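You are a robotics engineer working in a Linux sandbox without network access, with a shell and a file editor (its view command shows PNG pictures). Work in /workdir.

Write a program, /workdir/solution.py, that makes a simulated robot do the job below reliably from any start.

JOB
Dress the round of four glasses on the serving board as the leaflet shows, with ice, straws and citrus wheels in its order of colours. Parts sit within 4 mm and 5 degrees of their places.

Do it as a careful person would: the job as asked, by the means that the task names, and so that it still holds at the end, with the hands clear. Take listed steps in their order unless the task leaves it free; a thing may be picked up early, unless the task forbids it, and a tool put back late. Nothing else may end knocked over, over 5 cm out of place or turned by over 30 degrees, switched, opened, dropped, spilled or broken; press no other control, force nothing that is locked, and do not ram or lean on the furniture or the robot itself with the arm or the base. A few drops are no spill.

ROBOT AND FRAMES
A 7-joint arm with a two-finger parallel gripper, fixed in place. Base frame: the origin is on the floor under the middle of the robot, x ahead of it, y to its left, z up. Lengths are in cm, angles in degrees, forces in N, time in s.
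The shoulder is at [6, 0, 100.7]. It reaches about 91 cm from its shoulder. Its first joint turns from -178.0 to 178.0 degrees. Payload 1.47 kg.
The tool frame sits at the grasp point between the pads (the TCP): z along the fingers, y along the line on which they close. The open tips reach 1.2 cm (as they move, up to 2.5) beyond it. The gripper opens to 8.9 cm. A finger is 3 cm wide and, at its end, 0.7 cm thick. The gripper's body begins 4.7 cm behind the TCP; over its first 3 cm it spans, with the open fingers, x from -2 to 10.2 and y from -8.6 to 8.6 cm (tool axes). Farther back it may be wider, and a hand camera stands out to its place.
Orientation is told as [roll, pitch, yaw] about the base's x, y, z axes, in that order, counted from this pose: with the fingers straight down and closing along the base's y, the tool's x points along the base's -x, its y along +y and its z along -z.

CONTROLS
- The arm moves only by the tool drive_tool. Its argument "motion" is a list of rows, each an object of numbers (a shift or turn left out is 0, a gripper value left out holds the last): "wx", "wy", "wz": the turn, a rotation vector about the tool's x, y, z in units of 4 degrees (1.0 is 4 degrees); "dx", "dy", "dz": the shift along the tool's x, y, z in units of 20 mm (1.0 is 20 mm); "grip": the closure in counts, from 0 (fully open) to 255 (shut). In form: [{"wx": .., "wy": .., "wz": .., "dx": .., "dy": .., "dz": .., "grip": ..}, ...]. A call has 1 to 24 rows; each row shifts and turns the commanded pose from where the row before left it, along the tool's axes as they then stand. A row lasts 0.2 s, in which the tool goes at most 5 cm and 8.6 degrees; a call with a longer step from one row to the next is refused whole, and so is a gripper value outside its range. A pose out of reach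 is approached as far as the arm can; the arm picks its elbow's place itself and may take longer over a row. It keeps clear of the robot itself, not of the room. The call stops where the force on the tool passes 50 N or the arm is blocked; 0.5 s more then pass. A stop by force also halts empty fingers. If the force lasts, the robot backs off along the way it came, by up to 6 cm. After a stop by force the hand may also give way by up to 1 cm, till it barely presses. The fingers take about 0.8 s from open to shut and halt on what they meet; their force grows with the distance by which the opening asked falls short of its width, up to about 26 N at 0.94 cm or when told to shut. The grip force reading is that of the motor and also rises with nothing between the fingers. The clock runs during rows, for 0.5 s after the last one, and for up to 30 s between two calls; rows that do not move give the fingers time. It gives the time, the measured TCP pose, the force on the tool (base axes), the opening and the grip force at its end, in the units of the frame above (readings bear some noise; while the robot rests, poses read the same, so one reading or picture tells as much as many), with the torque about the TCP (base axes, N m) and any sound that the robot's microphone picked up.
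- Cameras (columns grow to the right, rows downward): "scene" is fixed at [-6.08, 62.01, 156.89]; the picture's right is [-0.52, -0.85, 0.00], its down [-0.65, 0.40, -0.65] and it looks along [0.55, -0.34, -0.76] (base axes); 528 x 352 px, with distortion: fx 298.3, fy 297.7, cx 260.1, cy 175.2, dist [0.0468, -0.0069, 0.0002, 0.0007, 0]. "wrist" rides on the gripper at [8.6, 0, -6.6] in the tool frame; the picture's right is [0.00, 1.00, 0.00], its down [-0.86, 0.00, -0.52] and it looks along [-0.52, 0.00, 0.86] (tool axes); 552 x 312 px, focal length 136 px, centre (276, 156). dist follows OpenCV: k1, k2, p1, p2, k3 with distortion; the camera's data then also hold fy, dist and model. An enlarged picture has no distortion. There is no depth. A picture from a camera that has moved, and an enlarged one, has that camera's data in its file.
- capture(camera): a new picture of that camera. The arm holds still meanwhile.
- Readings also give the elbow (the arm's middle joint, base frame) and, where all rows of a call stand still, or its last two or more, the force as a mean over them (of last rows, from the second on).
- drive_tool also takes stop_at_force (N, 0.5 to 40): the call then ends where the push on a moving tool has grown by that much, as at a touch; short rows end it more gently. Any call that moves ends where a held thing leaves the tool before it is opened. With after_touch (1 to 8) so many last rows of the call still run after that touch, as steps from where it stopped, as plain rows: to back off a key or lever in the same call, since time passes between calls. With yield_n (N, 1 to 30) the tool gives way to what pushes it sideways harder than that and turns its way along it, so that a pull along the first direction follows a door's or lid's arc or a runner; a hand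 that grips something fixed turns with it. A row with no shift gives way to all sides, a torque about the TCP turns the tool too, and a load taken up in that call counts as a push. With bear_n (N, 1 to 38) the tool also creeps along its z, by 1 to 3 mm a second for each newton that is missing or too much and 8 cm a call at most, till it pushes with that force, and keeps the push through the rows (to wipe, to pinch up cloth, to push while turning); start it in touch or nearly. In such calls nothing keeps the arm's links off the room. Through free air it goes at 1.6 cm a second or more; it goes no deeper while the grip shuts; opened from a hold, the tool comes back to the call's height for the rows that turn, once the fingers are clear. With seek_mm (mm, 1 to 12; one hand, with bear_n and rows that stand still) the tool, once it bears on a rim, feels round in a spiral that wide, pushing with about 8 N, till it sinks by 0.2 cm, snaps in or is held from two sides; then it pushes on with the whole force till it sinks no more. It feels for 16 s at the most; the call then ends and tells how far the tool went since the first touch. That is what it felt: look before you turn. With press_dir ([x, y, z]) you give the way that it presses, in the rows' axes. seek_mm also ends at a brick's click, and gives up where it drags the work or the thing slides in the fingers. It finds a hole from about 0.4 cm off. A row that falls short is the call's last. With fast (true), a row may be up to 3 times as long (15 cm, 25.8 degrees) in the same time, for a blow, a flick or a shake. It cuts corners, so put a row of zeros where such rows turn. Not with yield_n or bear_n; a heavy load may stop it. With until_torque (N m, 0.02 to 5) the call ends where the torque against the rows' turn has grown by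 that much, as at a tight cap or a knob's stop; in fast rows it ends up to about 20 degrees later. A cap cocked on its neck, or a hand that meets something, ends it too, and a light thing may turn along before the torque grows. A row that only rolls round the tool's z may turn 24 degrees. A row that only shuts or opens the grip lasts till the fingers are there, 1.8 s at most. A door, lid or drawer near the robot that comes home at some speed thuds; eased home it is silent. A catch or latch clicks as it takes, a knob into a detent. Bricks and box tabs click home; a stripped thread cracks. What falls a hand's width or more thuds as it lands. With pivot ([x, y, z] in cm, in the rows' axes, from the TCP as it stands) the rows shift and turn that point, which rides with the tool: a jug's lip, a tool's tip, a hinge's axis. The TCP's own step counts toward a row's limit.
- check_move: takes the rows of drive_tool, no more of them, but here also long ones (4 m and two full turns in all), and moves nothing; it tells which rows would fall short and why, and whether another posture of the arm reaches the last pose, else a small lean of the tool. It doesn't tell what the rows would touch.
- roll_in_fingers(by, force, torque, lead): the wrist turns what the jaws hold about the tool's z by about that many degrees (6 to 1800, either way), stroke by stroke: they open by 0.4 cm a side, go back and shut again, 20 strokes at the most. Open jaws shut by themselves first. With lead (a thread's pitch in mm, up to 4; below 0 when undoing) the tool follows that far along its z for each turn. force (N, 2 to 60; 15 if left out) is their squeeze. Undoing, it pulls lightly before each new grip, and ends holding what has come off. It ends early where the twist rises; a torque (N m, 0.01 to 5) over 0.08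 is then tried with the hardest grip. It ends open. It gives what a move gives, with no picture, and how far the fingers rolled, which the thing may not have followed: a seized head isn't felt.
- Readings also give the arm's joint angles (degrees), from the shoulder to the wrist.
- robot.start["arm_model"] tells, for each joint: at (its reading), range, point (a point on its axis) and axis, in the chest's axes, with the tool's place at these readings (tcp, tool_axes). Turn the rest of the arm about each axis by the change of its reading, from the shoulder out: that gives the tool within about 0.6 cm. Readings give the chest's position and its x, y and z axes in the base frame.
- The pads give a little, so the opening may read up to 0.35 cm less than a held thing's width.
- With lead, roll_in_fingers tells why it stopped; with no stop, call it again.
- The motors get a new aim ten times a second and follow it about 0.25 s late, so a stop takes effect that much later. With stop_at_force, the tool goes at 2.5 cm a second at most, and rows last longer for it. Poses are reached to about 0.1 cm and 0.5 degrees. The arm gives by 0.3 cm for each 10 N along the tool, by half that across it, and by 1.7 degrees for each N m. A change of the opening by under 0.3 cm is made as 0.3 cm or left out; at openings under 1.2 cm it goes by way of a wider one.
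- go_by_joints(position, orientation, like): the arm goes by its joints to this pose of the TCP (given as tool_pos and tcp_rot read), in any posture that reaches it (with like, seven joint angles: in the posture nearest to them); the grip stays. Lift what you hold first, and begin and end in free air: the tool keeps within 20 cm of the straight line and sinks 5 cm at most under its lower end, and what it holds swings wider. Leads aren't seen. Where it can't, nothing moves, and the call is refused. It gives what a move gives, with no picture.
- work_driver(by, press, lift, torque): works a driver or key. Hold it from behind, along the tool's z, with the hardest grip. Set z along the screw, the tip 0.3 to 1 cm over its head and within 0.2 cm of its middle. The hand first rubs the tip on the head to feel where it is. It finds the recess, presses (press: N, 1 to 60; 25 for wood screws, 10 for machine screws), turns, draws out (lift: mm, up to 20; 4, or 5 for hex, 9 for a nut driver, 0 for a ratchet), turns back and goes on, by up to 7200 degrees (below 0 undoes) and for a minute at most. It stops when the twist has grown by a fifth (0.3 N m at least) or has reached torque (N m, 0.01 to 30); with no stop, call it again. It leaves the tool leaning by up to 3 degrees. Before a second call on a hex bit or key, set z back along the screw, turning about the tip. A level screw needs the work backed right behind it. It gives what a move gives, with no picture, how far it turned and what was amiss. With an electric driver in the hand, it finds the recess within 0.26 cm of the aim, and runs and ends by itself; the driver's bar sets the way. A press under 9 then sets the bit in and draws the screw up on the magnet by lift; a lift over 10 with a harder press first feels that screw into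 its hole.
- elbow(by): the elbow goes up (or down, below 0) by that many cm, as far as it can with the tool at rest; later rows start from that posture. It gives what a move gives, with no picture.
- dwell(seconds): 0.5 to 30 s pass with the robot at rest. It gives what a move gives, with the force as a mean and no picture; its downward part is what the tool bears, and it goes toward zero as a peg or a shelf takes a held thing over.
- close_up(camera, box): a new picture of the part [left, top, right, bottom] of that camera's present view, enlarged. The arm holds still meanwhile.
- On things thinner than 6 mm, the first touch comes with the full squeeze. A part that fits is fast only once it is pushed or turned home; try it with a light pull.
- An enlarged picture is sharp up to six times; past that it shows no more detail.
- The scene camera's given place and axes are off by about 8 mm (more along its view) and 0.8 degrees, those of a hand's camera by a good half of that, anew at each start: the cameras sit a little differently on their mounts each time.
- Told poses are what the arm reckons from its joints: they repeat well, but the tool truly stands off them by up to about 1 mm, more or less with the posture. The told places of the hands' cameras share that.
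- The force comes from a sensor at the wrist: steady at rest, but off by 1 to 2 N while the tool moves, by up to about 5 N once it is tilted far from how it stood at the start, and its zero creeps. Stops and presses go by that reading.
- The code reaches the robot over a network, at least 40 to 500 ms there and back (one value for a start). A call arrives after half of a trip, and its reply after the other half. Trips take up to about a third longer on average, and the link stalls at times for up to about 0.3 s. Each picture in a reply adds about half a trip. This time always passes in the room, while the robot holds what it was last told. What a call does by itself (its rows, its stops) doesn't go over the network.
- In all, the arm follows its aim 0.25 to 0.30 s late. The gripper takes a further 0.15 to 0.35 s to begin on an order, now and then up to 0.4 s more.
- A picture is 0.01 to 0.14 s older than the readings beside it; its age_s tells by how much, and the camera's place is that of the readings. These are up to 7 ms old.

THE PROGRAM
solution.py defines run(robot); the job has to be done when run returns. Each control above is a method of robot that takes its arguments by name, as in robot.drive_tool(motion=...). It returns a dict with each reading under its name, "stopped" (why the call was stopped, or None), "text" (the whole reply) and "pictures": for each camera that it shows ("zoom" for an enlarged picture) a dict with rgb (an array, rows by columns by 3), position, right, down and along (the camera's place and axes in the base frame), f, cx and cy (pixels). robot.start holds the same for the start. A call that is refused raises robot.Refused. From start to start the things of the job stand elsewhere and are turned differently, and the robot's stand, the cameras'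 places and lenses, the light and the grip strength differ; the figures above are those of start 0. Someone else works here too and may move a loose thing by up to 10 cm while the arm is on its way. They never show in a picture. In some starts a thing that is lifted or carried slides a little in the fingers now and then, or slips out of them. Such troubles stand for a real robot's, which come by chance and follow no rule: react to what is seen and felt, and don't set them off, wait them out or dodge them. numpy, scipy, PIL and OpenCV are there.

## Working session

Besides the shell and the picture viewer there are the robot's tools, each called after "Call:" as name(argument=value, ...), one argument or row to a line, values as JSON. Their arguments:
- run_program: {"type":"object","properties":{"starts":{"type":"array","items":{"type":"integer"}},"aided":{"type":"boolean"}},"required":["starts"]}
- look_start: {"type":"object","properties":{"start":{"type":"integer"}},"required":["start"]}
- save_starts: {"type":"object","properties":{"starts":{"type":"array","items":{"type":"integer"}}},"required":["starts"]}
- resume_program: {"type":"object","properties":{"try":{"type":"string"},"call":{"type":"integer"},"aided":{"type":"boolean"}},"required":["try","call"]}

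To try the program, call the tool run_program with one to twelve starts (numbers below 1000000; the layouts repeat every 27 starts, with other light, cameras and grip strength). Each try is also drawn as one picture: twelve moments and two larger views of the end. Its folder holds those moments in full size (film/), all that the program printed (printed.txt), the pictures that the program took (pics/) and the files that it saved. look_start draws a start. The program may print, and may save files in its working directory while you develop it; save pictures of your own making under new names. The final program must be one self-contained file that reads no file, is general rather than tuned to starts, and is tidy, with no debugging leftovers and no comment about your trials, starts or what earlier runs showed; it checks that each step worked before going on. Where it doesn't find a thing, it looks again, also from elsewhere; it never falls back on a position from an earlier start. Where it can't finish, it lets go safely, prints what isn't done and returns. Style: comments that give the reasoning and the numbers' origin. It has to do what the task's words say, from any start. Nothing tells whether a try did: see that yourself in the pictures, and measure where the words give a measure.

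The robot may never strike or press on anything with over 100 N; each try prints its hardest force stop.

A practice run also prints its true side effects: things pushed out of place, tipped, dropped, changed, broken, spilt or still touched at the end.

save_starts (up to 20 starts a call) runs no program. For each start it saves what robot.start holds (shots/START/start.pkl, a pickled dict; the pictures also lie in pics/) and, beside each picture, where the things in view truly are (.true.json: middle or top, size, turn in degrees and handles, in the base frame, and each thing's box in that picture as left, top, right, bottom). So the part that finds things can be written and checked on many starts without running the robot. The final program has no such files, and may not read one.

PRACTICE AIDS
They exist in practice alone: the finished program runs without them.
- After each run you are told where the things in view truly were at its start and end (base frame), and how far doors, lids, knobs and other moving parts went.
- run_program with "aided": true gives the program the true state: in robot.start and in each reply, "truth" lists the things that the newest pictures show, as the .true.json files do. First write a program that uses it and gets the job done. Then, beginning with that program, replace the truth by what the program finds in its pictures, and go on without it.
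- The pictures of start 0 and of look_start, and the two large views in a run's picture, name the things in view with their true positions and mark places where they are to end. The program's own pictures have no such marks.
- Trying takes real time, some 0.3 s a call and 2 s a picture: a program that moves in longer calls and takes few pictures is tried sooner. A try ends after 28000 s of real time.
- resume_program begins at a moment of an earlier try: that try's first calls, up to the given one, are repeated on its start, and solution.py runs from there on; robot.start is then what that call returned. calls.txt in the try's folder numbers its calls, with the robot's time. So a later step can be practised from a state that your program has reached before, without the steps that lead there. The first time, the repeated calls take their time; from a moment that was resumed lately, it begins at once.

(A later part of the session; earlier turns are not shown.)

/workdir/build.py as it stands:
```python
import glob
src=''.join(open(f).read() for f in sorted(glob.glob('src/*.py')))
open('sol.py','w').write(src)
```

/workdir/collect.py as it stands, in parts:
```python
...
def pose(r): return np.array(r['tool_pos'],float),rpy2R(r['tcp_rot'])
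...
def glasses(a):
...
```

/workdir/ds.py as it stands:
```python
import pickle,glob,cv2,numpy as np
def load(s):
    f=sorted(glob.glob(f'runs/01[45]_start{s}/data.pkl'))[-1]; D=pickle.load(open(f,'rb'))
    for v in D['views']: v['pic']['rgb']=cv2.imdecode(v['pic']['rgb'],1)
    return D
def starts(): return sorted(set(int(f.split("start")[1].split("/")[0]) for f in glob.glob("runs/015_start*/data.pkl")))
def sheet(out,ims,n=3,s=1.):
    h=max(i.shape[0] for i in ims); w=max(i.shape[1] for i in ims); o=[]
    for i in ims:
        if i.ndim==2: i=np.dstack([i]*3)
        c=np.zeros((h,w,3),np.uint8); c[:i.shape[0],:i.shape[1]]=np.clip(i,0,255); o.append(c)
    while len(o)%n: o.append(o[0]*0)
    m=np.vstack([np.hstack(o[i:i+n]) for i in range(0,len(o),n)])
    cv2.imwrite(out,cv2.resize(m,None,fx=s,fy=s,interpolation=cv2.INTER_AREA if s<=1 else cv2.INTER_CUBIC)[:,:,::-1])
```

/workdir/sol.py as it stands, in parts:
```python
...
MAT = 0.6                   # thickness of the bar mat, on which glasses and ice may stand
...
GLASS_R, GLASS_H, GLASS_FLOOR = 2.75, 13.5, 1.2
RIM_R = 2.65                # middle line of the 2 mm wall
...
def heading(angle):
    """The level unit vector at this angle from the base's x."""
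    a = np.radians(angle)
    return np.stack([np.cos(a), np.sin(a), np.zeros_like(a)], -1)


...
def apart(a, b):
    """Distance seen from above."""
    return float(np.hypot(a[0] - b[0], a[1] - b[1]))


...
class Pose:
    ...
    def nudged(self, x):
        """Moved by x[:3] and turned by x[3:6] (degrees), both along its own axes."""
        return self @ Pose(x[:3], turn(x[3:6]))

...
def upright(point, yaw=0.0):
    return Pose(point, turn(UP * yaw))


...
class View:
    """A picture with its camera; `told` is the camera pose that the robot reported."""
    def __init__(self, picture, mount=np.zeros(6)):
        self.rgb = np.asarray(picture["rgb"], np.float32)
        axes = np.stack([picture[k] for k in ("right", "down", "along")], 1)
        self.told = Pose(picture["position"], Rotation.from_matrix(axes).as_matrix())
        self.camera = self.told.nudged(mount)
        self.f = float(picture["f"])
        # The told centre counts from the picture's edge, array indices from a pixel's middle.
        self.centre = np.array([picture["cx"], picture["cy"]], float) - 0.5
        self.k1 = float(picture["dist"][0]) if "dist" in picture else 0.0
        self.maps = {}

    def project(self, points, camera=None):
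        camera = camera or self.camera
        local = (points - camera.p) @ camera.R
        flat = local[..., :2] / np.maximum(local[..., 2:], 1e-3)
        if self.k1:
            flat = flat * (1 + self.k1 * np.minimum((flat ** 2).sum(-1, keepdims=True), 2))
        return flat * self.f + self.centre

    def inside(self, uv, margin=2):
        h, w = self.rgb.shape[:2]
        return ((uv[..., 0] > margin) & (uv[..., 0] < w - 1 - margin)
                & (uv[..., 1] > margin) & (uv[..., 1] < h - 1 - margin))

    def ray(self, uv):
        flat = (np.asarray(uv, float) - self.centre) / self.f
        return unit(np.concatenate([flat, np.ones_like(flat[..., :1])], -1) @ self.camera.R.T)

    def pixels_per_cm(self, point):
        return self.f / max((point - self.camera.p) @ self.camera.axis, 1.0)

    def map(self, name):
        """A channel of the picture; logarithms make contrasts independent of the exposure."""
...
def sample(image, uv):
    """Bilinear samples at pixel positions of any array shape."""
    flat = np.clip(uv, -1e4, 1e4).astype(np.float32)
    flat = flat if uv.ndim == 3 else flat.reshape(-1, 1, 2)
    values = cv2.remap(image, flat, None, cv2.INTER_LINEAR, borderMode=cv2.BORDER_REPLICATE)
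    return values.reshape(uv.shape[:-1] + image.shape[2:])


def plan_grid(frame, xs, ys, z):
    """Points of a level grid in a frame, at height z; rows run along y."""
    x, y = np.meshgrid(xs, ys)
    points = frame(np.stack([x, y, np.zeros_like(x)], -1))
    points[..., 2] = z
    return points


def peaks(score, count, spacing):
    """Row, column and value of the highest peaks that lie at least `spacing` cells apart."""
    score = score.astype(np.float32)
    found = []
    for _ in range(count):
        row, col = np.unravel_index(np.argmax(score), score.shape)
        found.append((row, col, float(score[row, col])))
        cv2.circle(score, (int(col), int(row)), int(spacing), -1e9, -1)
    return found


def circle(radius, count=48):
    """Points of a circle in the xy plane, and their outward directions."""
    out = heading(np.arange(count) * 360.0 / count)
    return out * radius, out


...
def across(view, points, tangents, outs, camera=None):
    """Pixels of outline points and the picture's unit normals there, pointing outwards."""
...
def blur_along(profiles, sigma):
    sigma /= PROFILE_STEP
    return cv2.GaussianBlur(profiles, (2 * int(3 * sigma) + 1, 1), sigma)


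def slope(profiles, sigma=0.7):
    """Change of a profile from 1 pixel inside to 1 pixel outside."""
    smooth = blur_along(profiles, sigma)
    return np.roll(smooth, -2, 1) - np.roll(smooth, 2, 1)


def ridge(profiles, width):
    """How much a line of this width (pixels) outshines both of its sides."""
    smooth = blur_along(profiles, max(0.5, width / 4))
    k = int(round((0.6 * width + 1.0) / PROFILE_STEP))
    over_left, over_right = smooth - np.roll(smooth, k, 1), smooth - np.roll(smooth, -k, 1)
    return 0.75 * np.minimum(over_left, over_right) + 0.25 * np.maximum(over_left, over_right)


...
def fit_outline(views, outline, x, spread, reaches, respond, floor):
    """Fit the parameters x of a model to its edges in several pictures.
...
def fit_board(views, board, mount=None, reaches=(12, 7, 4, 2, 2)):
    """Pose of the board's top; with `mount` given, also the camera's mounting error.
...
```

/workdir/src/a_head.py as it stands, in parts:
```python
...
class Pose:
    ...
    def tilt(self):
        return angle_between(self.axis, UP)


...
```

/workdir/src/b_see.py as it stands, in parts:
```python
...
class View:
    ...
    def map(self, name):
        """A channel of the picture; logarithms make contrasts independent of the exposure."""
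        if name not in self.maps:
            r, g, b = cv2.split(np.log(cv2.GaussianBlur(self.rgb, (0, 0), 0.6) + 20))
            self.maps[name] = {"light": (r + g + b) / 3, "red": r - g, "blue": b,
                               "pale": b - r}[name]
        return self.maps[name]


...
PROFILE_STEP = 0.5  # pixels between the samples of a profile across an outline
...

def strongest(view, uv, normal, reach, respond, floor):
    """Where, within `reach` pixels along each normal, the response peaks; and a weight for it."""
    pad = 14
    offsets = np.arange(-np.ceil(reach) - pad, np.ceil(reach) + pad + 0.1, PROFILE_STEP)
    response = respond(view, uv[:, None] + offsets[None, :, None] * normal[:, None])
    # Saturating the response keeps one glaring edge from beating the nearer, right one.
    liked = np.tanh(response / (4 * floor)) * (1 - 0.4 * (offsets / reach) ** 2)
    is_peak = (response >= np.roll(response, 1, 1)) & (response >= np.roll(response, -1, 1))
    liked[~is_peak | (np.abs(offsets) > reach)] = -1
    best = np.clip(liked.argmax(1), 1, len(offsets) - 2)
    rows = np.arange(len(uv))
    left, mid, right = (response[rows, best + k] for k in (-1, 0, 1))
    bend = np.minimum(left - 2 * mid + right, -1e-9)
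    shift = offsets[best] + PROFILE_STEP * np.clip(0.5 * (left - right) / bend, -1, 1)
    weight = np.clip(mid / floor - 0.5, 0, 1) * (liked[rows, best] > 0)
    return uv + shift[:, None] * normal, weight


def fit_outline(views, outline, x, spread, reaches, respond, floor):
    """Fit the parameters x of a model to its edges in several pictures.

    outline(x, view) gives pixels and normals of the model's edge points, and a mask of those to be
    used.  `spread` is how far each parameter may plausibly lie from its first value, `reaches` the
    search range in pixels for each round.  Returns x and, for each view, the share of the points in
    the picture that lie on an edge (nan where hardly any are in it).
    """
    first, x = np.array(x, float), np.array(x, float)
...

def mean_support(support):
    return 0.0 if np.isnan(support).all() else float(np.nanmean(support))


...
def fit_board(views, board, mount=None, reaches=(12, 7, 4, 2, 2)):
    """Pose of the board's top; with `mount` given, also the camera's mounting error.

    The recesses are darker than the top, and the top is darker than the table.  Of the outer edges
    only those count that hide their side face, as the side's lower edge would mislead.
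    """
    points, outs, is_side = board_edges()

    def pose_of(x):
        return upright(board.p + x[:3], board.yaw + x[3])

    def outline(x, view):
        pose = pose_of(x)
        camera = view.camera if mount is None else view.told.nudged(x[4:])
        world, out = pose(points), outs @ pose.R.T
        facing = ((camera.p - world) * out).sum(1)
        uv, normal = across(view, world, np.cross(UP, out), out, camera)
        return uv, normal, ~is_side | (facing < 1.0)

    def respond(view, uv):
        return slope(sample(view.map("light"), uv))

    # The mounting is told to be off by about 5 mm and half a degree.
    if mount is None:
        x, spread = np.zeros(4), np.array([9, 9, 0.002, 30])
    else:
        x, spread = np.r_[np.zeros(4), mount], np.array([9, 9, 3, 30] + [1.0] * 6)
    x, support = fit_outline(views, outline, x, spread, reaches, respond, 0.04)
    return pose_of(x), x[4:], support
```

```bash
cd /workdir && cat > src/c_glass.py <<'E'


# ---------------------------------------------------------------------------------------------
# Glasses: a pose is that of the rim's middle, with z along the glass
# ---------------------------------------------------------------------------------------------
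def shifted(image, offset):
    """The image as seen from `offset` cells (x, y) farther on."""
    matrix = np.float32([[1, 0, -offset[0]], [0, 1, -offset[1]]])
    return cv2.warpAffine(image, matrix, image.shape[::-1], borderMode=cv2.BORDER_REPLICATE)


def spot_glasses(views, area, table):
    """Scores and rough poses of glasses.  A rim is a thin ring, bright in the blue channel."""
    cell = 0.2
    grid = area.grid(cell, table + GLASS_H + MAT / 2)
    total, count = np.zeros((2,) + grid.shape[:2], np.float32)
    for view in views:
        uv = view.project(grid)
        blue, seen = sample(view.map("blue"), uv), view.inside(uv).astype(np.float32)
        rings, shares = np.zeros((2,) + blue.shape, np.float32)
        for out in heading(np.arange(0, 180, 15.0))[:, :2]:
            line = blue - np.maximum(shifted(blue, 2 * out), shifted(blue, -2 * out))
            line = np.tanh(np.maximum(line, 0) / 0.06) * seen
            # A cell of slack either way allows for a glass that leans or stands on the mat.
            line = np.max([line, 0.8 * shifted(line, out), 0.8 * shifted(line, -out)], 0)
            for side in (-1, 1):
                rings += shifted(line, side * out * RIM_R / cell) / 24
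                shares += shifted(seen, side * out * RIM_R / cell) / 24
        # Clutter raises the score all round; a true ring makes a narrow peak.
        rings = cv2.dilate(rings - cv2.blur(rings, (11, 11)), np.ones((5, 5)))
        total += rings
        count += shares
    score = cv2.GaussianBlur(total / (np.maximum(count, 1) + 0.5), (0, 0), 1.5)
    return [(value, upright(grid[row, col])) for row, col, value in peaks(score, 8, 5 / cell)]


def fit_glass(views, pose, spread, reaches):
    """Fit the rim's circle.  `spread` has three shifts and two turns, along the pose's axes."""
    points, outs = circle(RIM_R, 60)

    def outline(x, view):
        placed = pose.nudged(np.r_[x, 0])
        out = outs @ placed.R.T
        uv, normal = across(view, placed(points), np.cross(placed.axis, out), out)
        return uv, normal, view.clear(uv)

    def respond(view, uv):
        return ridge(sample(view.map("blue"), uv), 0.22 * view.pixels_per_cm(pose.p))

    x, support = fit_outline(views, outline, np.zeros(5), np.array(spread), reaches, respond, 0.04)
    return pose.nudged(np.r_[x, 0]), support
E
python3 - <<'E'
s=open('src/b_see.py').read()
s=s.replace('''def peaks(score''','''class Area:
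    """A rectangle of the table, given by its spans along the x and y of a level frame."""

    def __init__(self, frame, x_span, y_span):
        self.frame, self.x_span, self.y_span = frame, x_span, y_span

    def grid(self, cell, z):
        return plan_grid(self.frame, np.arange(*self.x_span, cell), np.arange(*self.y_span, cell), z)


def around(point, radius):
    return Area(upright(point), (-radius, radius), (-radius, radius))


def peaks(score''')
s=s.replace('''    def ray(self, uv):''','''    def clear(self, uv):
        """Whether these pixels show the room rather than the fingers."""
        free = np.ones(uv.shape[:-1], bool)
        if self.fingers is not None:
            free = sample(self.fingers, uv) < 0.5
        return free

    def ray(self, uv):''').replace('''        self.maps = {}
''','''        self.maps = {}
        self.fingers = None
''')
open('src/b_see.py','w').write(s)
E
cat > tl.py <<'E'
from sol import *
from ds import *
import time
def prep(s):
    D=load(s); b=[t for t in D['T'] if 'board' in t['name']][0]
    V=[View(v['pic']) for v in D['views'] if v['tag']=='cal']
    B,m,sup=fit_board(V,upright(np.array(b['centre'])+[0,0,1.1],D['by']),np.zeros(6),(14,10,7,4,2,2))
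    for v in D['views']: v['V']=View(v['pic'],m)
    D['B']=B; D['m']=m; D['table']=B.p[2]-2.2
    D['of']=lambda *tags:[v['V'] for v in D['views'] if v['tag'] in tags]
    D['things']=lambda n:[t for t in D['T'] if n in t['name']]
    return D
def dots(v,uv,k=2,col=(0,255,0),im=None):
    if im is None: im=np.ascontiguousarray(cv2.resize(v.rgb,None,fx=k,fy=k,interpolation=cv2.INTER_CUBIC))
    for p in uv: cv2.circle(im,tuple(np.round(((np.clip(p,-999,2000)+.5)*k-.5)*16).astype(int)),14,col,-1,cv2.LINE_AA,4)
    return im
E
cat > t4.py <<'E'
from tl import *
for s in starts():
    D=prep(s); t0=time.time(); G=D['things']('glass')
    c=spot_glasses(D['of']('survey'),Area(D['B'],(-58,48),(-34,36)),D['table'])
    print(s,'%.1fs'%(time.time()-t0),' '.join('%.2f/%.1f'%(v,min(apart(p.p,g['centre']) for g in G)) for v,p in c))
    for g in G:
        v,p=min(c,key=lambda q:apart(q[1].p,g['centre']))
        V=[w['V'] for w in D['views'] if 'glass' in w['tag'] and apart(w['X'],g['centre'])<.1][:2]
        P,sup=fit_glass(V,p,[3,3,1,15,15],(24,14,8,4,2,2))
        print('    ',np.round(P([0,0,-6.75])-g['centre'],2),'%.1f'%P.tilt,g['tilt'],np.round(sup,2))
E
python3 build.py; python3 t4.py
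```

```text
0 0.3s 0.43/0.2 0.42/1.0 0.36/0.3 0.36/0.2 0.17/28.6 0.15/26.8 0.15/32.7 0.14/24.7
     [ 0.19  0.12 -0.01] 10.4 10 [1. 1.]
     [ 0.16 -0.12  0.04] 0.5 0 [0.98 0.98]
     [ 0.23 -0.07  0.06] 0.2 0 [1. 1.]
     [ 0.14 -0.08  0.03] 0.2 0 [1.   0.93]
1 0.3s 0.42/0.3 0.38/0.0 0.35/0.1 0.26/1.2 0.15/24.3 0.15/34.2 0.14/38.6 0.13/18.7
     [-0.07 -0.35  0.25] 8.6 8 [0.77 0.71]
     [0.09 0.   0.05] 0.6 0 [0.98 0.63]
     [ 0.17 -0.05 -0.03] 1.0 0 [0.92 1.  ]
     [ 0.06 -0.03  0.05] 0.3 0 [0.97 0.92]
2 0.3s 0.47/0.1 0.44/0.2 0.41/0.4 0.32/0.8 0.16/32.6 0.15/22.7 0.15/27.6 0.13/5.1
     [ 0.06 -0.05  0.1 ] 8.0 7 [0.93 1.  ]
     [0.05 0.02 0.12] 0.4 0 [1.   0.93]
     [-0.02  0.03  0.11] 0.2 0 [0.95 0.98]
     [ 0.11 -0.02  0.12] 0.6 0 [0.98 0.98]
6 0.3s 0.42/0.1 0.41/0.3 0.34/0.2 0.31/0.3 0.16/35.5 0.15/27.1 0.15/32.2 0.13/39.2
     [0.04 0.04 0.11] 0.8 0 [0.97 1.  ]
     [0.04 0.03 0.12] 0.9 0 [0.92 0.88]
     [ 0.15 -0.06  0.12] 0.4 0 [0.95 0.97]
     [ 0.11 -0.    0.18] 0.4 0 [0.98 1.  ]
8 0.3s 0.42/0.2 0.37/0.9 0.37/1.3 0.28/0.1 0.17/31.6 0.16/26.7 0.14/36.7 0.13/16.9
     [ 0.01 -0.06  0.01] 10.9 11 [1.   0.85]
     [-0.01  0.08  0.01] 0.1 0 [0.83 1.  ]
     [-0.02 -0.02  0.02] 7.4 8 [1. 1.]
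     [0.17 0.02 0.05] 1.6 0 [0.8  0.98]
9 0.3s 0.45/0.1 0.41/0.3 0.39/0.3 0.23/0.2 0.16/35.4 0.15/30.2 0.13/5.6 0.13/9.2
     [-0.03 -0.07  0.11] 0.9 0 [0.97 0.83]
     [-0.12 -0.13  0.06] 1.3 0 [0.97 1.  ]
     [-0.01 -0.18  0.13] 1.5 0 [0.75 0.98]
     [-0.04 -0.02  0.11] 0.7 0 [0.9 1. ]
11 0.3s 0.45/0.3 0.43/0.1 0.38/1.2 0.26/0.1 0.17/21.3 0.16/26.4 0.14/31.4 0.14/16.3
     [-0.08 -0.13 -0.36] 9.3 9 [0.95 0.94]
     [ 0.05  0.47 -0.29] 3.2 0 [0.78 0.65]
     [-0.06 -0.05 -0.11] 0.9 0 [0.95 0.87]
     [-0.04  0.06 -0.21] 0.9 0 [0.98 0.97]
12 0.3s 0.43/0.3 0.40/0.3 0.34/0.1 0.34/1.5 0.16/35.1 0.15/18.7 0.15/8.8 0.14/26.6
     [ 0.1  -0.11 -0.01] 0.9 0 [0.9  0.95]
     [-0.09 -0.18  0.02] 1.1 0 [0.95 0.83]
     [ 0.14 -0.08 -0.02] 10.9 11 [0.8  0.75]
     [ 0.03 -0.15 -0.02] 0.8 0 [0.98 0.95]
13 0.3s 0.42/0.1 0.40/0.1 0.25/0.2 0.25/1.2 0.18/31.1 0.16/26.2 0.15/40.0 0.15/34.6
     [ 0.2   0.13 -0.04] 1.8 0 [0.75 0.8 ]
     [ 0.06  0.12 -0.14] 10.9 11 [0.88 0.95]
     [ 0.1   0.07 -0.08] 0.3 0 [1. 1.]
     [ 0.12  0.07 -0.05] 0.5 0 [0.92 0.75]
16 0.3s 0.46/0.3 0.45/0.1 0.33/0.0 0.27/0.2 0.17/18.8 0.16/23.5 0.15/28.0 0.14/5.1
     [0.03 0.07 0.02] 0.6 0 [0.95 0.88]
     [-0.07 -0.09  0.07] 0.7 0 [0.95 0.9 ]
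     [-0.01  0.04  0.  ] 0.6 0 [0.95 0.98]
     [-0.03  0.07 -0.05] 0.4 0 [0.95 0.95]
17 0.3s 0.42/0.3 0.41/1.0 0.38/0.2 0.34/0.2 0.18/27.7 0.16/31.5 0.16/24.7 0.14/22.3
     [-0.04  0.   -0.01] 1.2 0 [1. 1.]
     [ 0.1  -0.14  0.03] 1.2 0 [1.   0.98]
     [ 0.07 -0.14  0.07] 1.1 0 [1.   0.82]
     [ 0.1  -0.01  0.02] 7.5 7 [1.   0.97]
19 0.3s 0.44/0.2 0.42/1.0 0.41/0.4 0.17/34.6 0.16/0.3 0.15/25.2 0.15/17.8 0.15/39.5
     [ 0.09 -0.11  0.09] 0.9 0 [0.93 1.  ]
     [ 0.16 -0.12  0.07] 0.3 0 [0.83 1.  ]
     [-0.01 -0.    0.16] 1.7 0 [0.77 1.  ]
     [ 0.18 -0.03  0.05] 9.4 9 [0.97 0.98]
```

```bash
cd /workdir && cat > t5.py <<'E'
from tl import *
ims=[]
for s,i in ((11,1),(13,0),(19,2),(8,3),(9,2),(1,0)):
    D=prep(s); g=D['things']('glass')[i]
    V=[w['V'] for w in D['views'] if 'glass' in w['tag'] and apart(w['X'],g['centre'])<.1]
    P,sup=fit_glass(V[:2],upright(np.array(g['centre'])+[0,0,6.75]),[3,3,1,15,15],(34,24,14,8,4,2,2))
    for v in V:
        im=dots(v,v.project(P(circle(RIM_R,20)[0])),k=1.5); ims.append(dots(v,v.project(P(circle(2.75,20)[0]-[0,0,13.5])),1.5,(255,0,0),im)[:,100:730])
sheet('v/a.png',ims,3,.75)
E
python3 t5.py
```

```text
(no output)
```

View /workdir/v/a.png

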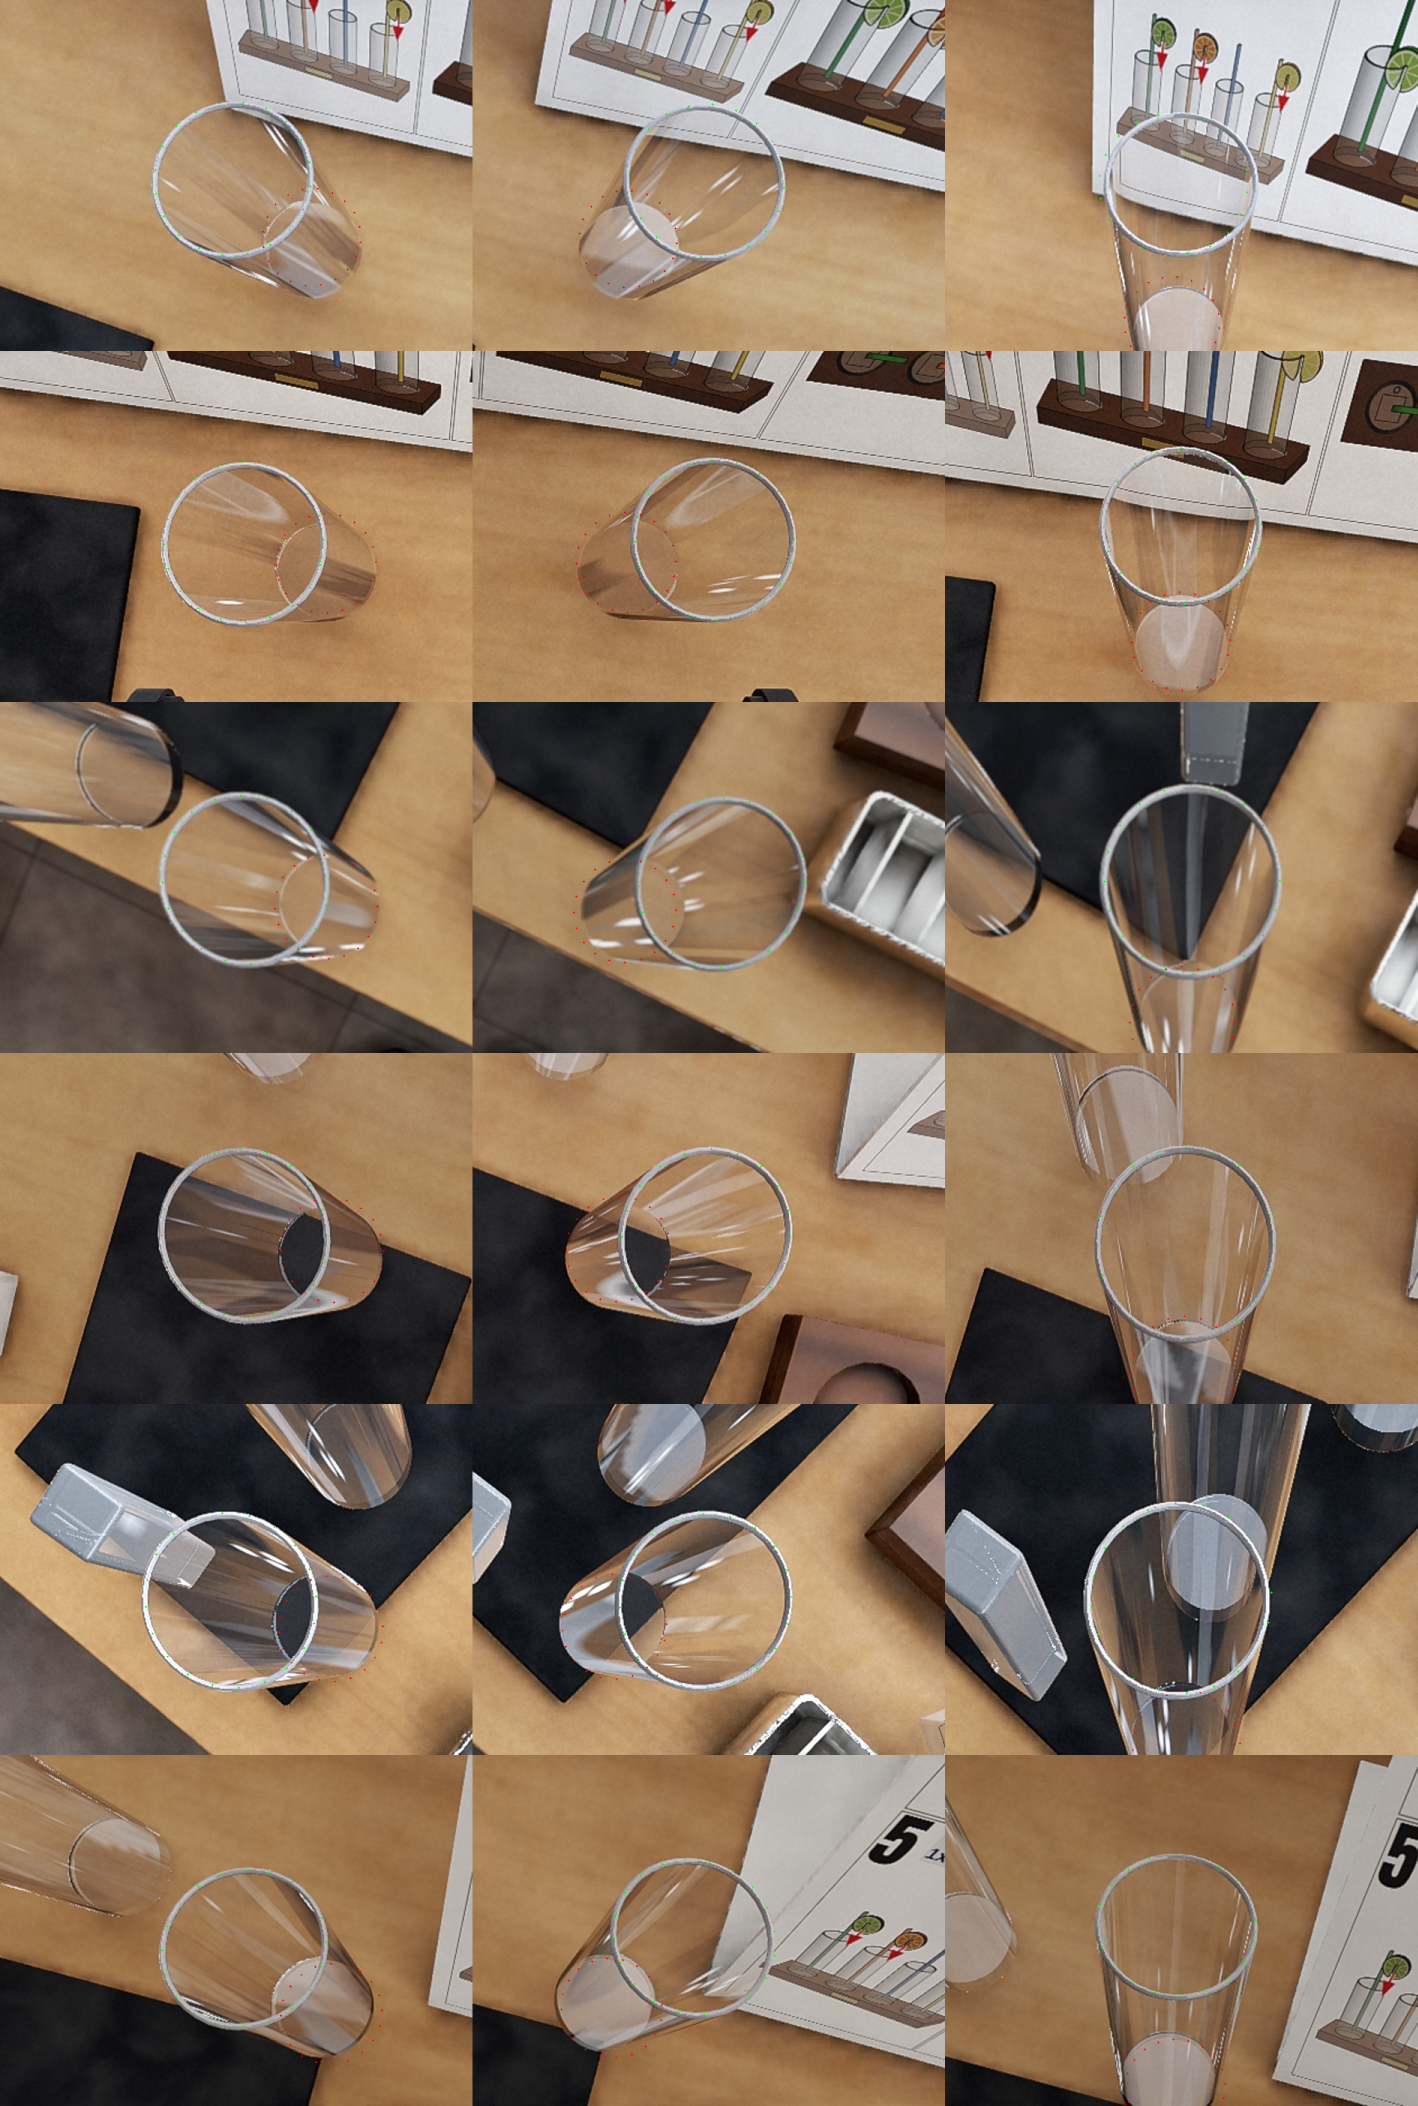

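```bash
cd /workdir && cat > t6.py <<'E'
from tl import *
cases=[]
for s in starts():
    D=prep(s)
    for g in D['things']('glass'):
        V=[w['V'] for w in D['views'] if 'glass' in w['tag'] and apart(w['X'],g['centre'])<.1]
        P,sup=fit_glass(V,upright(np.array(g['centre'])+[0,0,6.75]),[3,3,1,15,15],(34,24,14,8,4,2,2))
        for v in V: v.log=np.log(cv2.GaussianBlur(v.rgb,(0,0),.6)+20)
        cases.append((V,P,g))
def band(a,w):
    n=w/PROFILE_STEP; x=np.arange(-int(n)-3,int(n)+4); inner=np.clip(n/2+.5-abs(x),0,1); outer=np.clip(n/2+4.5-abs(x),0,1)-inner
    return cv2.filter2D(a,-1,(inner/inner.sum()-outer/outer.sum())[None].astype(np.float32))
def run(mode,W,R,nuis,nv):
    errs=[];E=[]
    for V,pose,g in cases:
        V=V[:nv]
        points,outs=circle(R,60)
        def outline(x,view):
            placed=pose.nudged(np.r_[x[:5],0]); out=outs@placed.R.T
            uv,n=across(view,placed(points),np.cross(placed.axis,out),out); i=V.index(view)
            return uv+x[5+2*i:7+2*i],n,view.clear(uv)
        def respond(view,uv):
            w=W*view.pixels_per_cm(pose.p)
            if mode=='ridge': return ridge(sample(view.map('blue'),uv),w)
            c=sample(view.log,uv)
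            if mode=='like':
                ref=np.median(sample(view.log,view.project(pose(points))),0); d=c-ref; m=d.mean(-1,keepdims=True)
                dist=np.sqrt(((d-m)**2).sum(-1)+.3*m[...,0]**2)
                return band(blur_along((-.15*np.tanh(dist/.15)).astype(np.float32),.5),w)*2
            if mode=='edges':
                gr=np.sqrt(sum(slope(np.ascontiguousarray(c[...,k]))**2 for k in range(3))); k=int(round(w/2/PROFILE_STEP))
                return np.sqrt(np.roll(gr,k,1)*np.roll(gr,-k,1))
        x,sup=fit_outline(V,outline,np.zeros(5+2*len(V)),np.array([3,3,1,15,15]+[nuis]*2*len(V)),(6,4,2,2),respond,.04)
        P=pose.nudged(np.r_[x[:5],0])
        if g['tilt']==0: errs.append(P.tilt); E.append(P([0,0,-6.75])-g['centre'])
    print(mode,W,R,nuis,nv,'rms %.2f max %.2f'%(np.sqrt(np.mean(np.square(errs))),max(errs)),np.round(np.mean(E,0),2),np.round(np.std(E,0),2))
for mode in('ridge','like','edges'):
    for W in (.18,.24):
        for nuis in (.01,1): run(mode,W,2.65,nuis,2)
for R in (2.6,2.63,2.67): run('like',.22,R,1,2); run('like',.22,R,1,3); run('edges',.22,R,1,3)
E
python3 t6.py
```

```text
ridge 0.18 2.65 0.01 2 rms 0.93 max 2.99 [ 0.05 -0.02  0.03] [0.08 0.11 0.1 ]
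ridge 0.18 2.65 1 2 rms 0.58 max 1.09 [ 0.05 -0.02  0.01] [0.08 0.07 0.09]
ridge 0.24 2.65 0.01 2 rms 0.94 max 1.84 [ 0.05 -0.02  0.03] [0.1  0.09 0.1 ]
ridge 0.24 2.65 1 2 rms 0.64 max 1.15 [ 0.05 -0.02  0.  ] [0.08 0.07 0.09]
like 0.18 2.65 0.01 2 rms 0.79 max 2.44 [ 0.04 -0.02  0.03] [0.08 0.1  0.1 ]
like 0.18 2.65 1 2 rms 0.45 max 0.74 [ 0.04 -0.02  0.01] [0.09 0.06 0.08]
like 0.24 2.65 0.01 2 rms 0.96 max 2.86 [ 0.04 -0.01  0.02] [0.09 0.11 0.1 ]
like 0.24 2.65 1 2 rms 0.53 max 1.32 [ 0.04 -0.01 -0.  ] [0.09 0.06 0.09]
edges 0.18 2.65 0.01 2 rms 0.97 max 2.07 [ 0.01 -0.07  0.04] [0.11 0.08 0.11]
edges 0.18 2.65 1 2 rms 0.68 max 1.54 [ 0.04 -0.04  0.02] [0.09 0.07 0.1 ]
edges 0.24 2.65 0.01 2 rms 0.98 max 2.24 [ 0.02 -0.03  0.02] [0.12 0.09 0.11]
edges 0.24 2.65 1 2 rms 0.55 max 1.34 [ 0.03 -0.02  0.  ] [0.11 0.07 0.09]
like 0.22 2.6 1 2 rms 0.49 max 1.14 [-0.   -0.07  0.36] [0.12 0.08 0.09]
like 0.22 2.6 1 3 rms 0.57 max 1.04 [-0.   -0.1   0.36] [0.08 0.07 0.09]
edges 0.22 2.6 1 3 rms 0.79 max 2.37 [-0.03 -0.09  0.37] [0.1  0.08 0.09]
like 0.22 2.63 1 2 rms 0.50 max 0.96 [ 0.02 -0.03  0.14] [0.08 0.07 0.09]
like 0.22 2.63 1 3 rms 0.54 max 0.94 [ 0.02 -0.06  0.14] [0.08 0.06 0.08]
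edges 0.22 2.63 1 3 rms 0.74 max 2.26 [-0.   -0.05  0.14] [0.1  0.07 0.09]
like 0.22 2.67 1 2 rms 0.50 max 0.90 [ 0.04  0.01 -0.15] [0.1  0.06 0.09]
like 0.22 2.67 1 3 rms 0.51 max 0.91 [ 0.05 -0.01 -0.15] [0.09 0.07 0.08]
edges 0.22 2.67 1 3 rms 0.72 max 2.11 [ 0.03 -0.01 -0.14] [0.11 0.06 0.09]
```

```bash
cd /workdir && python3 - <<'E'
s=open('src/b_see.py').read()
a=s.index('def fit_outline'); b=s.index('def mean_support')
s=s[:a]+'''def fit_outline(views, outline, spread, reaches, respond, floor, slack=0.001):
    """Fit the parameters x of a model, starting from zero, to its edges in several pictures.

    outline(x, view) gives pixels and normals of the model's edge points, and a mask of those to be
    used.  `spread` is how large each parameter may plausibly be, `reaches` the search range in
    pixels for each round.  Each picture may slide by about `slack` pixels, which keeps the arm's
    own error out of a part's tilt.  Returns x and, for each view, the share of the points in the
    picture that lie on an edge (nan where hardly any are in it).
    """
    size = len(spread)
    spread = np.r_[spread, [slack] * 2 * len(views)]
    x = np.zeros(len(spread))

    def drawn(x, i):
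        uv, normal, use = outline(x[:size], views[i])
        return uv + x[size + 2 * i:size + 2 * i + 2], normal, use

    def misses(x):
        return [((drawn(x, i)[0] - target) * normal).sum(1)
                for i, (target, normal, _, _) in enumerate(marks)]

    for reach in reaches:
        marks = []
        for i, view in enumerate(views):
            uv, normal, use = drawn(x, i)
            use = use & view.inside(uv) & view.clear(uv)
            target, weight = strongest(view, uv, normal, reach, respond, floor)
            marks.append((target, normal, weight * use, use))
        weights = np.concatenate([mark[2] for mark in marks])
        x = least_squares(
            lambda x: np.concatenate([np.concatenate(misses(x)) * weights, x / spread]), x,
            loss="cauchy", f_scale=max(0.5, reach / 5), x_scale=np.minimum(spread, 1.0),
            max_nfev=12).x
    support = [np.sum((np.abs(miss) < 1.2) * weight) / use.sum() if use.sum() >= 8 else np.nan
               for miss, (_, _, weight, use) in zip(misses(x), marks)]
    return x[:size], np.array(support)


'''+s[b:]
s=s.replace('''def strongest(''','''def band(profiles, width):
    """A profile's mean over a band of this width (pixels), less that of 2 pixels on either side."""
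    half = width / PROFILE_STEP / 2
    x = np.abs(np.arange(-int(half) - 5, int(half) + 6))
    inner = np.clip(half + 0.5 - x, 0, 1)
    outer = np.clip(half + 4.5 - x, 0, 1) - inner
    return cv2.filter2D(profiles, -1, np.float32([inner / inner.sum() - outer / outer.sum()]))


def unlike(colours, colour, brightness=0.3):
    """Distance between logarithmic colours, in which brightness counts for less than hue."""
    gap = colours - colour
    mean = gap.mean(-1, keepdims=True)
    return np.sqrt(((gap - mean) ** 2).sum(-1) + brightness * mean[..., 0] ** 2).astype(np.float32)


def strongest(''')
s=s.replace('''            r, g, b = cv2.split(np.log(cv2.GaussianBlur(self.rgb, (0, 0), 0.6) + 20))
''','''            r, g, b = cv2.split(self.colours)
''').replace('''        self.maps = {}
''','''        self.colours = np.log(cv2.GaussianBlur(self.rgb, (0, 0), 0.6) + 20)
        self.maps = {}
''')
s=s.replace("view.told.nudged(x[4:])","view.told.nudged(mount + x[4:])").replace('''    if mount is None:
        x, spread = np.zeros(4), np.array([9, 9, 0.002, 30])
    else:
        x, spread = np.r_[np.zeros(4), mount], np.array([9, 9, 3, 30] + [1.0] * 6)
    x, support = fit_outline(views, outline, x, spread, reaches, respond, 0.04)
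    return pose_of(x), x[4:], support''','''    spread = [9, 9, 0.002, 30] if mount is None else [9, 9, 3, 30] + [1.0] * 6
    x, support = fit_outline(views, outline, spread, reaches, respond, 0.04)
    return pose_of(x), None if mount is None else mount + x[4:], support''')
s=s.replace("    pad = 14\n","    pad = 18\n")
open('src/b_see.py','w').write(s)
s=open('src/c_glass.py').read()
a=s.index('def fit_glass')
s=s[:a]+'''def fit_glass(views, pose, spread, reach):
    """Fit the rim's circle.  `spread` has three shifts and two turns, along the pose's axes."""
    points, outs = circle(RIM_R, 60)

    def outline(x, view):
        placed = pose.nudged(np.r_[x, 0])
        out = outs @ placed.R.T
        return across(view, placed(points), np.cross(placed.axis, out), out) + (True,)

    def width(view):
        return 0.19 * view.pixels_per_cm(pose.p)

    def bright_line(view, uv):
        return ridge(sample(view.map("blue"), uv), width(view))

    def grey_line(view, uv):
        # Once found, the rim is told by its own grey, for against the leaflet it is the darker.
        grey = np.median(sample(view.colours, view.project(pose(points))), 0)
        return band(-0.3 * np.tanh(unlike(sample(view.colours, uv), grey) / 0.15), width(view))

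    for respond, reaches in (bright_line, narrowing(reach, 4)), (grey_line, (4, 2, 2)):
        x, support = fit_outline(views, outline, spread, reaches, respond, 0.04, len(views) > 1)
        pose = pose.nudged(np.r_[x, 0])
    return pose, support
'''
s=s.replace("0.04, len(views) > 1)","0.04, slack(views))")
open('src/c_glass.py','w').write(s)
s=open('src/b_see.py').read()
s=s.replace('''def mean_support''','''def narrowing(first, last):
    """Search ranges that shrink to 0.6 of their size from round to round."""
    return list(np.geomspace(first, last, int(np.log(last / first) / np.log(0.6)) + 2))


def slack(views):
    return 1.0 if len(views) > 1 else 0.001


def mean_support''')
open('src/b_see.py','w').write(s)
E
sed -i 's/(24,14,8,4,2,2))/24)/' t4.py; python3 build.py; python3 t4.py | awk '{printf "%s|", $0} NR%5==0{print ""}' | sed 's/  */ /g' | cut -c95-; python3 -c "
from ds import *
ims=[]
for s in starts():
    L=[v['pic']['rgb'][:,116:436] for v in load(s)['views'] if 'ice' in v['tag']]
    ims+=[L[0],L[3],L[4],L[7]]
sheet('v/a.png',ims,8,.75)
"
```

```text
9 -0.07] 10.1 10 [1. 1.]| [ 0.13 -0.07 -0.02] 0.6 0 [1. 1.]| [ 0.24 -0.03 -0.02] 0.1 0 [1. 1.]| [ 0.12 -0.03 0. ] 0.4 0 [1. 1.]|
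32 0.12] 8.4 8 [0.86 0.79]| [ 0.07 -0.02 0.02] 0.5 0 [0.98 1. ]| [ 0.08 -0.07 0.03] 0.3 0 [0.98 1. ]| [ 0.09 -0.01 0.01] 0.2 0 [1. 1.]|
4 0.07] 8.0 7 [0.97 1. ]| [ 0.05 -0.01 0.07] 0.2 0 [1. 0.93]| [-0.05 0.01 0.07] 0.2 0 [0.97 1. ]| [0.09 0.01 0.11] 0.3 0 [0.98 1. ]|
01 0.13] 0.5 0 [0.98 1. ]| [0.09 0.05 0.12] 0.7 0 [1. 0.98]| [ 0.14 -0.05 0.11] 0.6 0 [0.98 1. ]| [0.09 0.02 0.13] 0.7 0 [1. 1.]|
-0.02] 11.3 11 [1. 0.98]| [-0.04 0.09 -0.01] 0.2 0 [1. 1.]| [-0.09 0.01 -0.05] 6.9 8 [1. 1.]| [-0.01 -0.03 0.02] 0.1 0 [0.98 1. ]|
 0.07] 0.6 0 [1. 0.83]| [-0.14 -0.07 0.04] 0.9 0 [0.98 1. ]| [-0.07 -0.09 0.04] 0.6 0 [0.91 1. ]| [-0.08 -0.02 0.04] 0.3 0 [1. 1.]|
.07 -0.28] 9.7 9 [1. 0.98]| [-0.1 0.2 -0.16] 0.7 0 [0.53 0.85]| [-0.07 -0.1 -0.18] 0.4 0 [1. 1.]| [-0.04 -0.01 -0.2 ] 0.3 0 [0.98 0.97]|
09 -0.03] 0.7 0 [0.98 1. ]| [ 0.01 -0.1 -0.05] 0.2 0 [1. 1.]| [ 0.07 -0.1 -0.09] 11.6 11 [0.98 0.86]| [ 0.03 -0.07 -0.1 ] 0.3 0 [1. 1.]|
.03 -0.11] 0.2 0 [1. 1.]| [ 0.07 0.18 -0.2 ] 10.9 11 [0.96 0.97]| [ 0.06 0.09 -0.1 ] 0.1 0 [1. 1.]| [ 0.06 0.05 -0.09] 0.3 0 [1. 1.]|
 0.01] 0.3 0 [0.98 1. ]| [-0.13 0.01 -0.05] 0.5 0 [1. 0.99]| [-0.04 0.04 -0.04] 0.5 0 [1. 1.]| [-0.04 0.06 -0.05] 0.4 0 [1. 1.]|
01 -0.02] 0.9 0 [1. 1.]| [ 0.12 -0.05 -0.01] 0.4 0 [0.98 0.97]| [ 0.08 -0.09 0.04] 0.7 0 [1. 0.91]| [ 0.11 0.01 -0.03] 7.5 7 [1. 0.98]|
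.08 0.08] 0.7 0 [1. 1.]| [ 0.14 -0.08 0.06] 0.6 0 [1. 1.]| [ 0.16 -0.03 0.05] 0.5 0 [1. 1.]| [ 0.13 -0.07 -0.02] 8.8 9 [0.98 1. ]|
```

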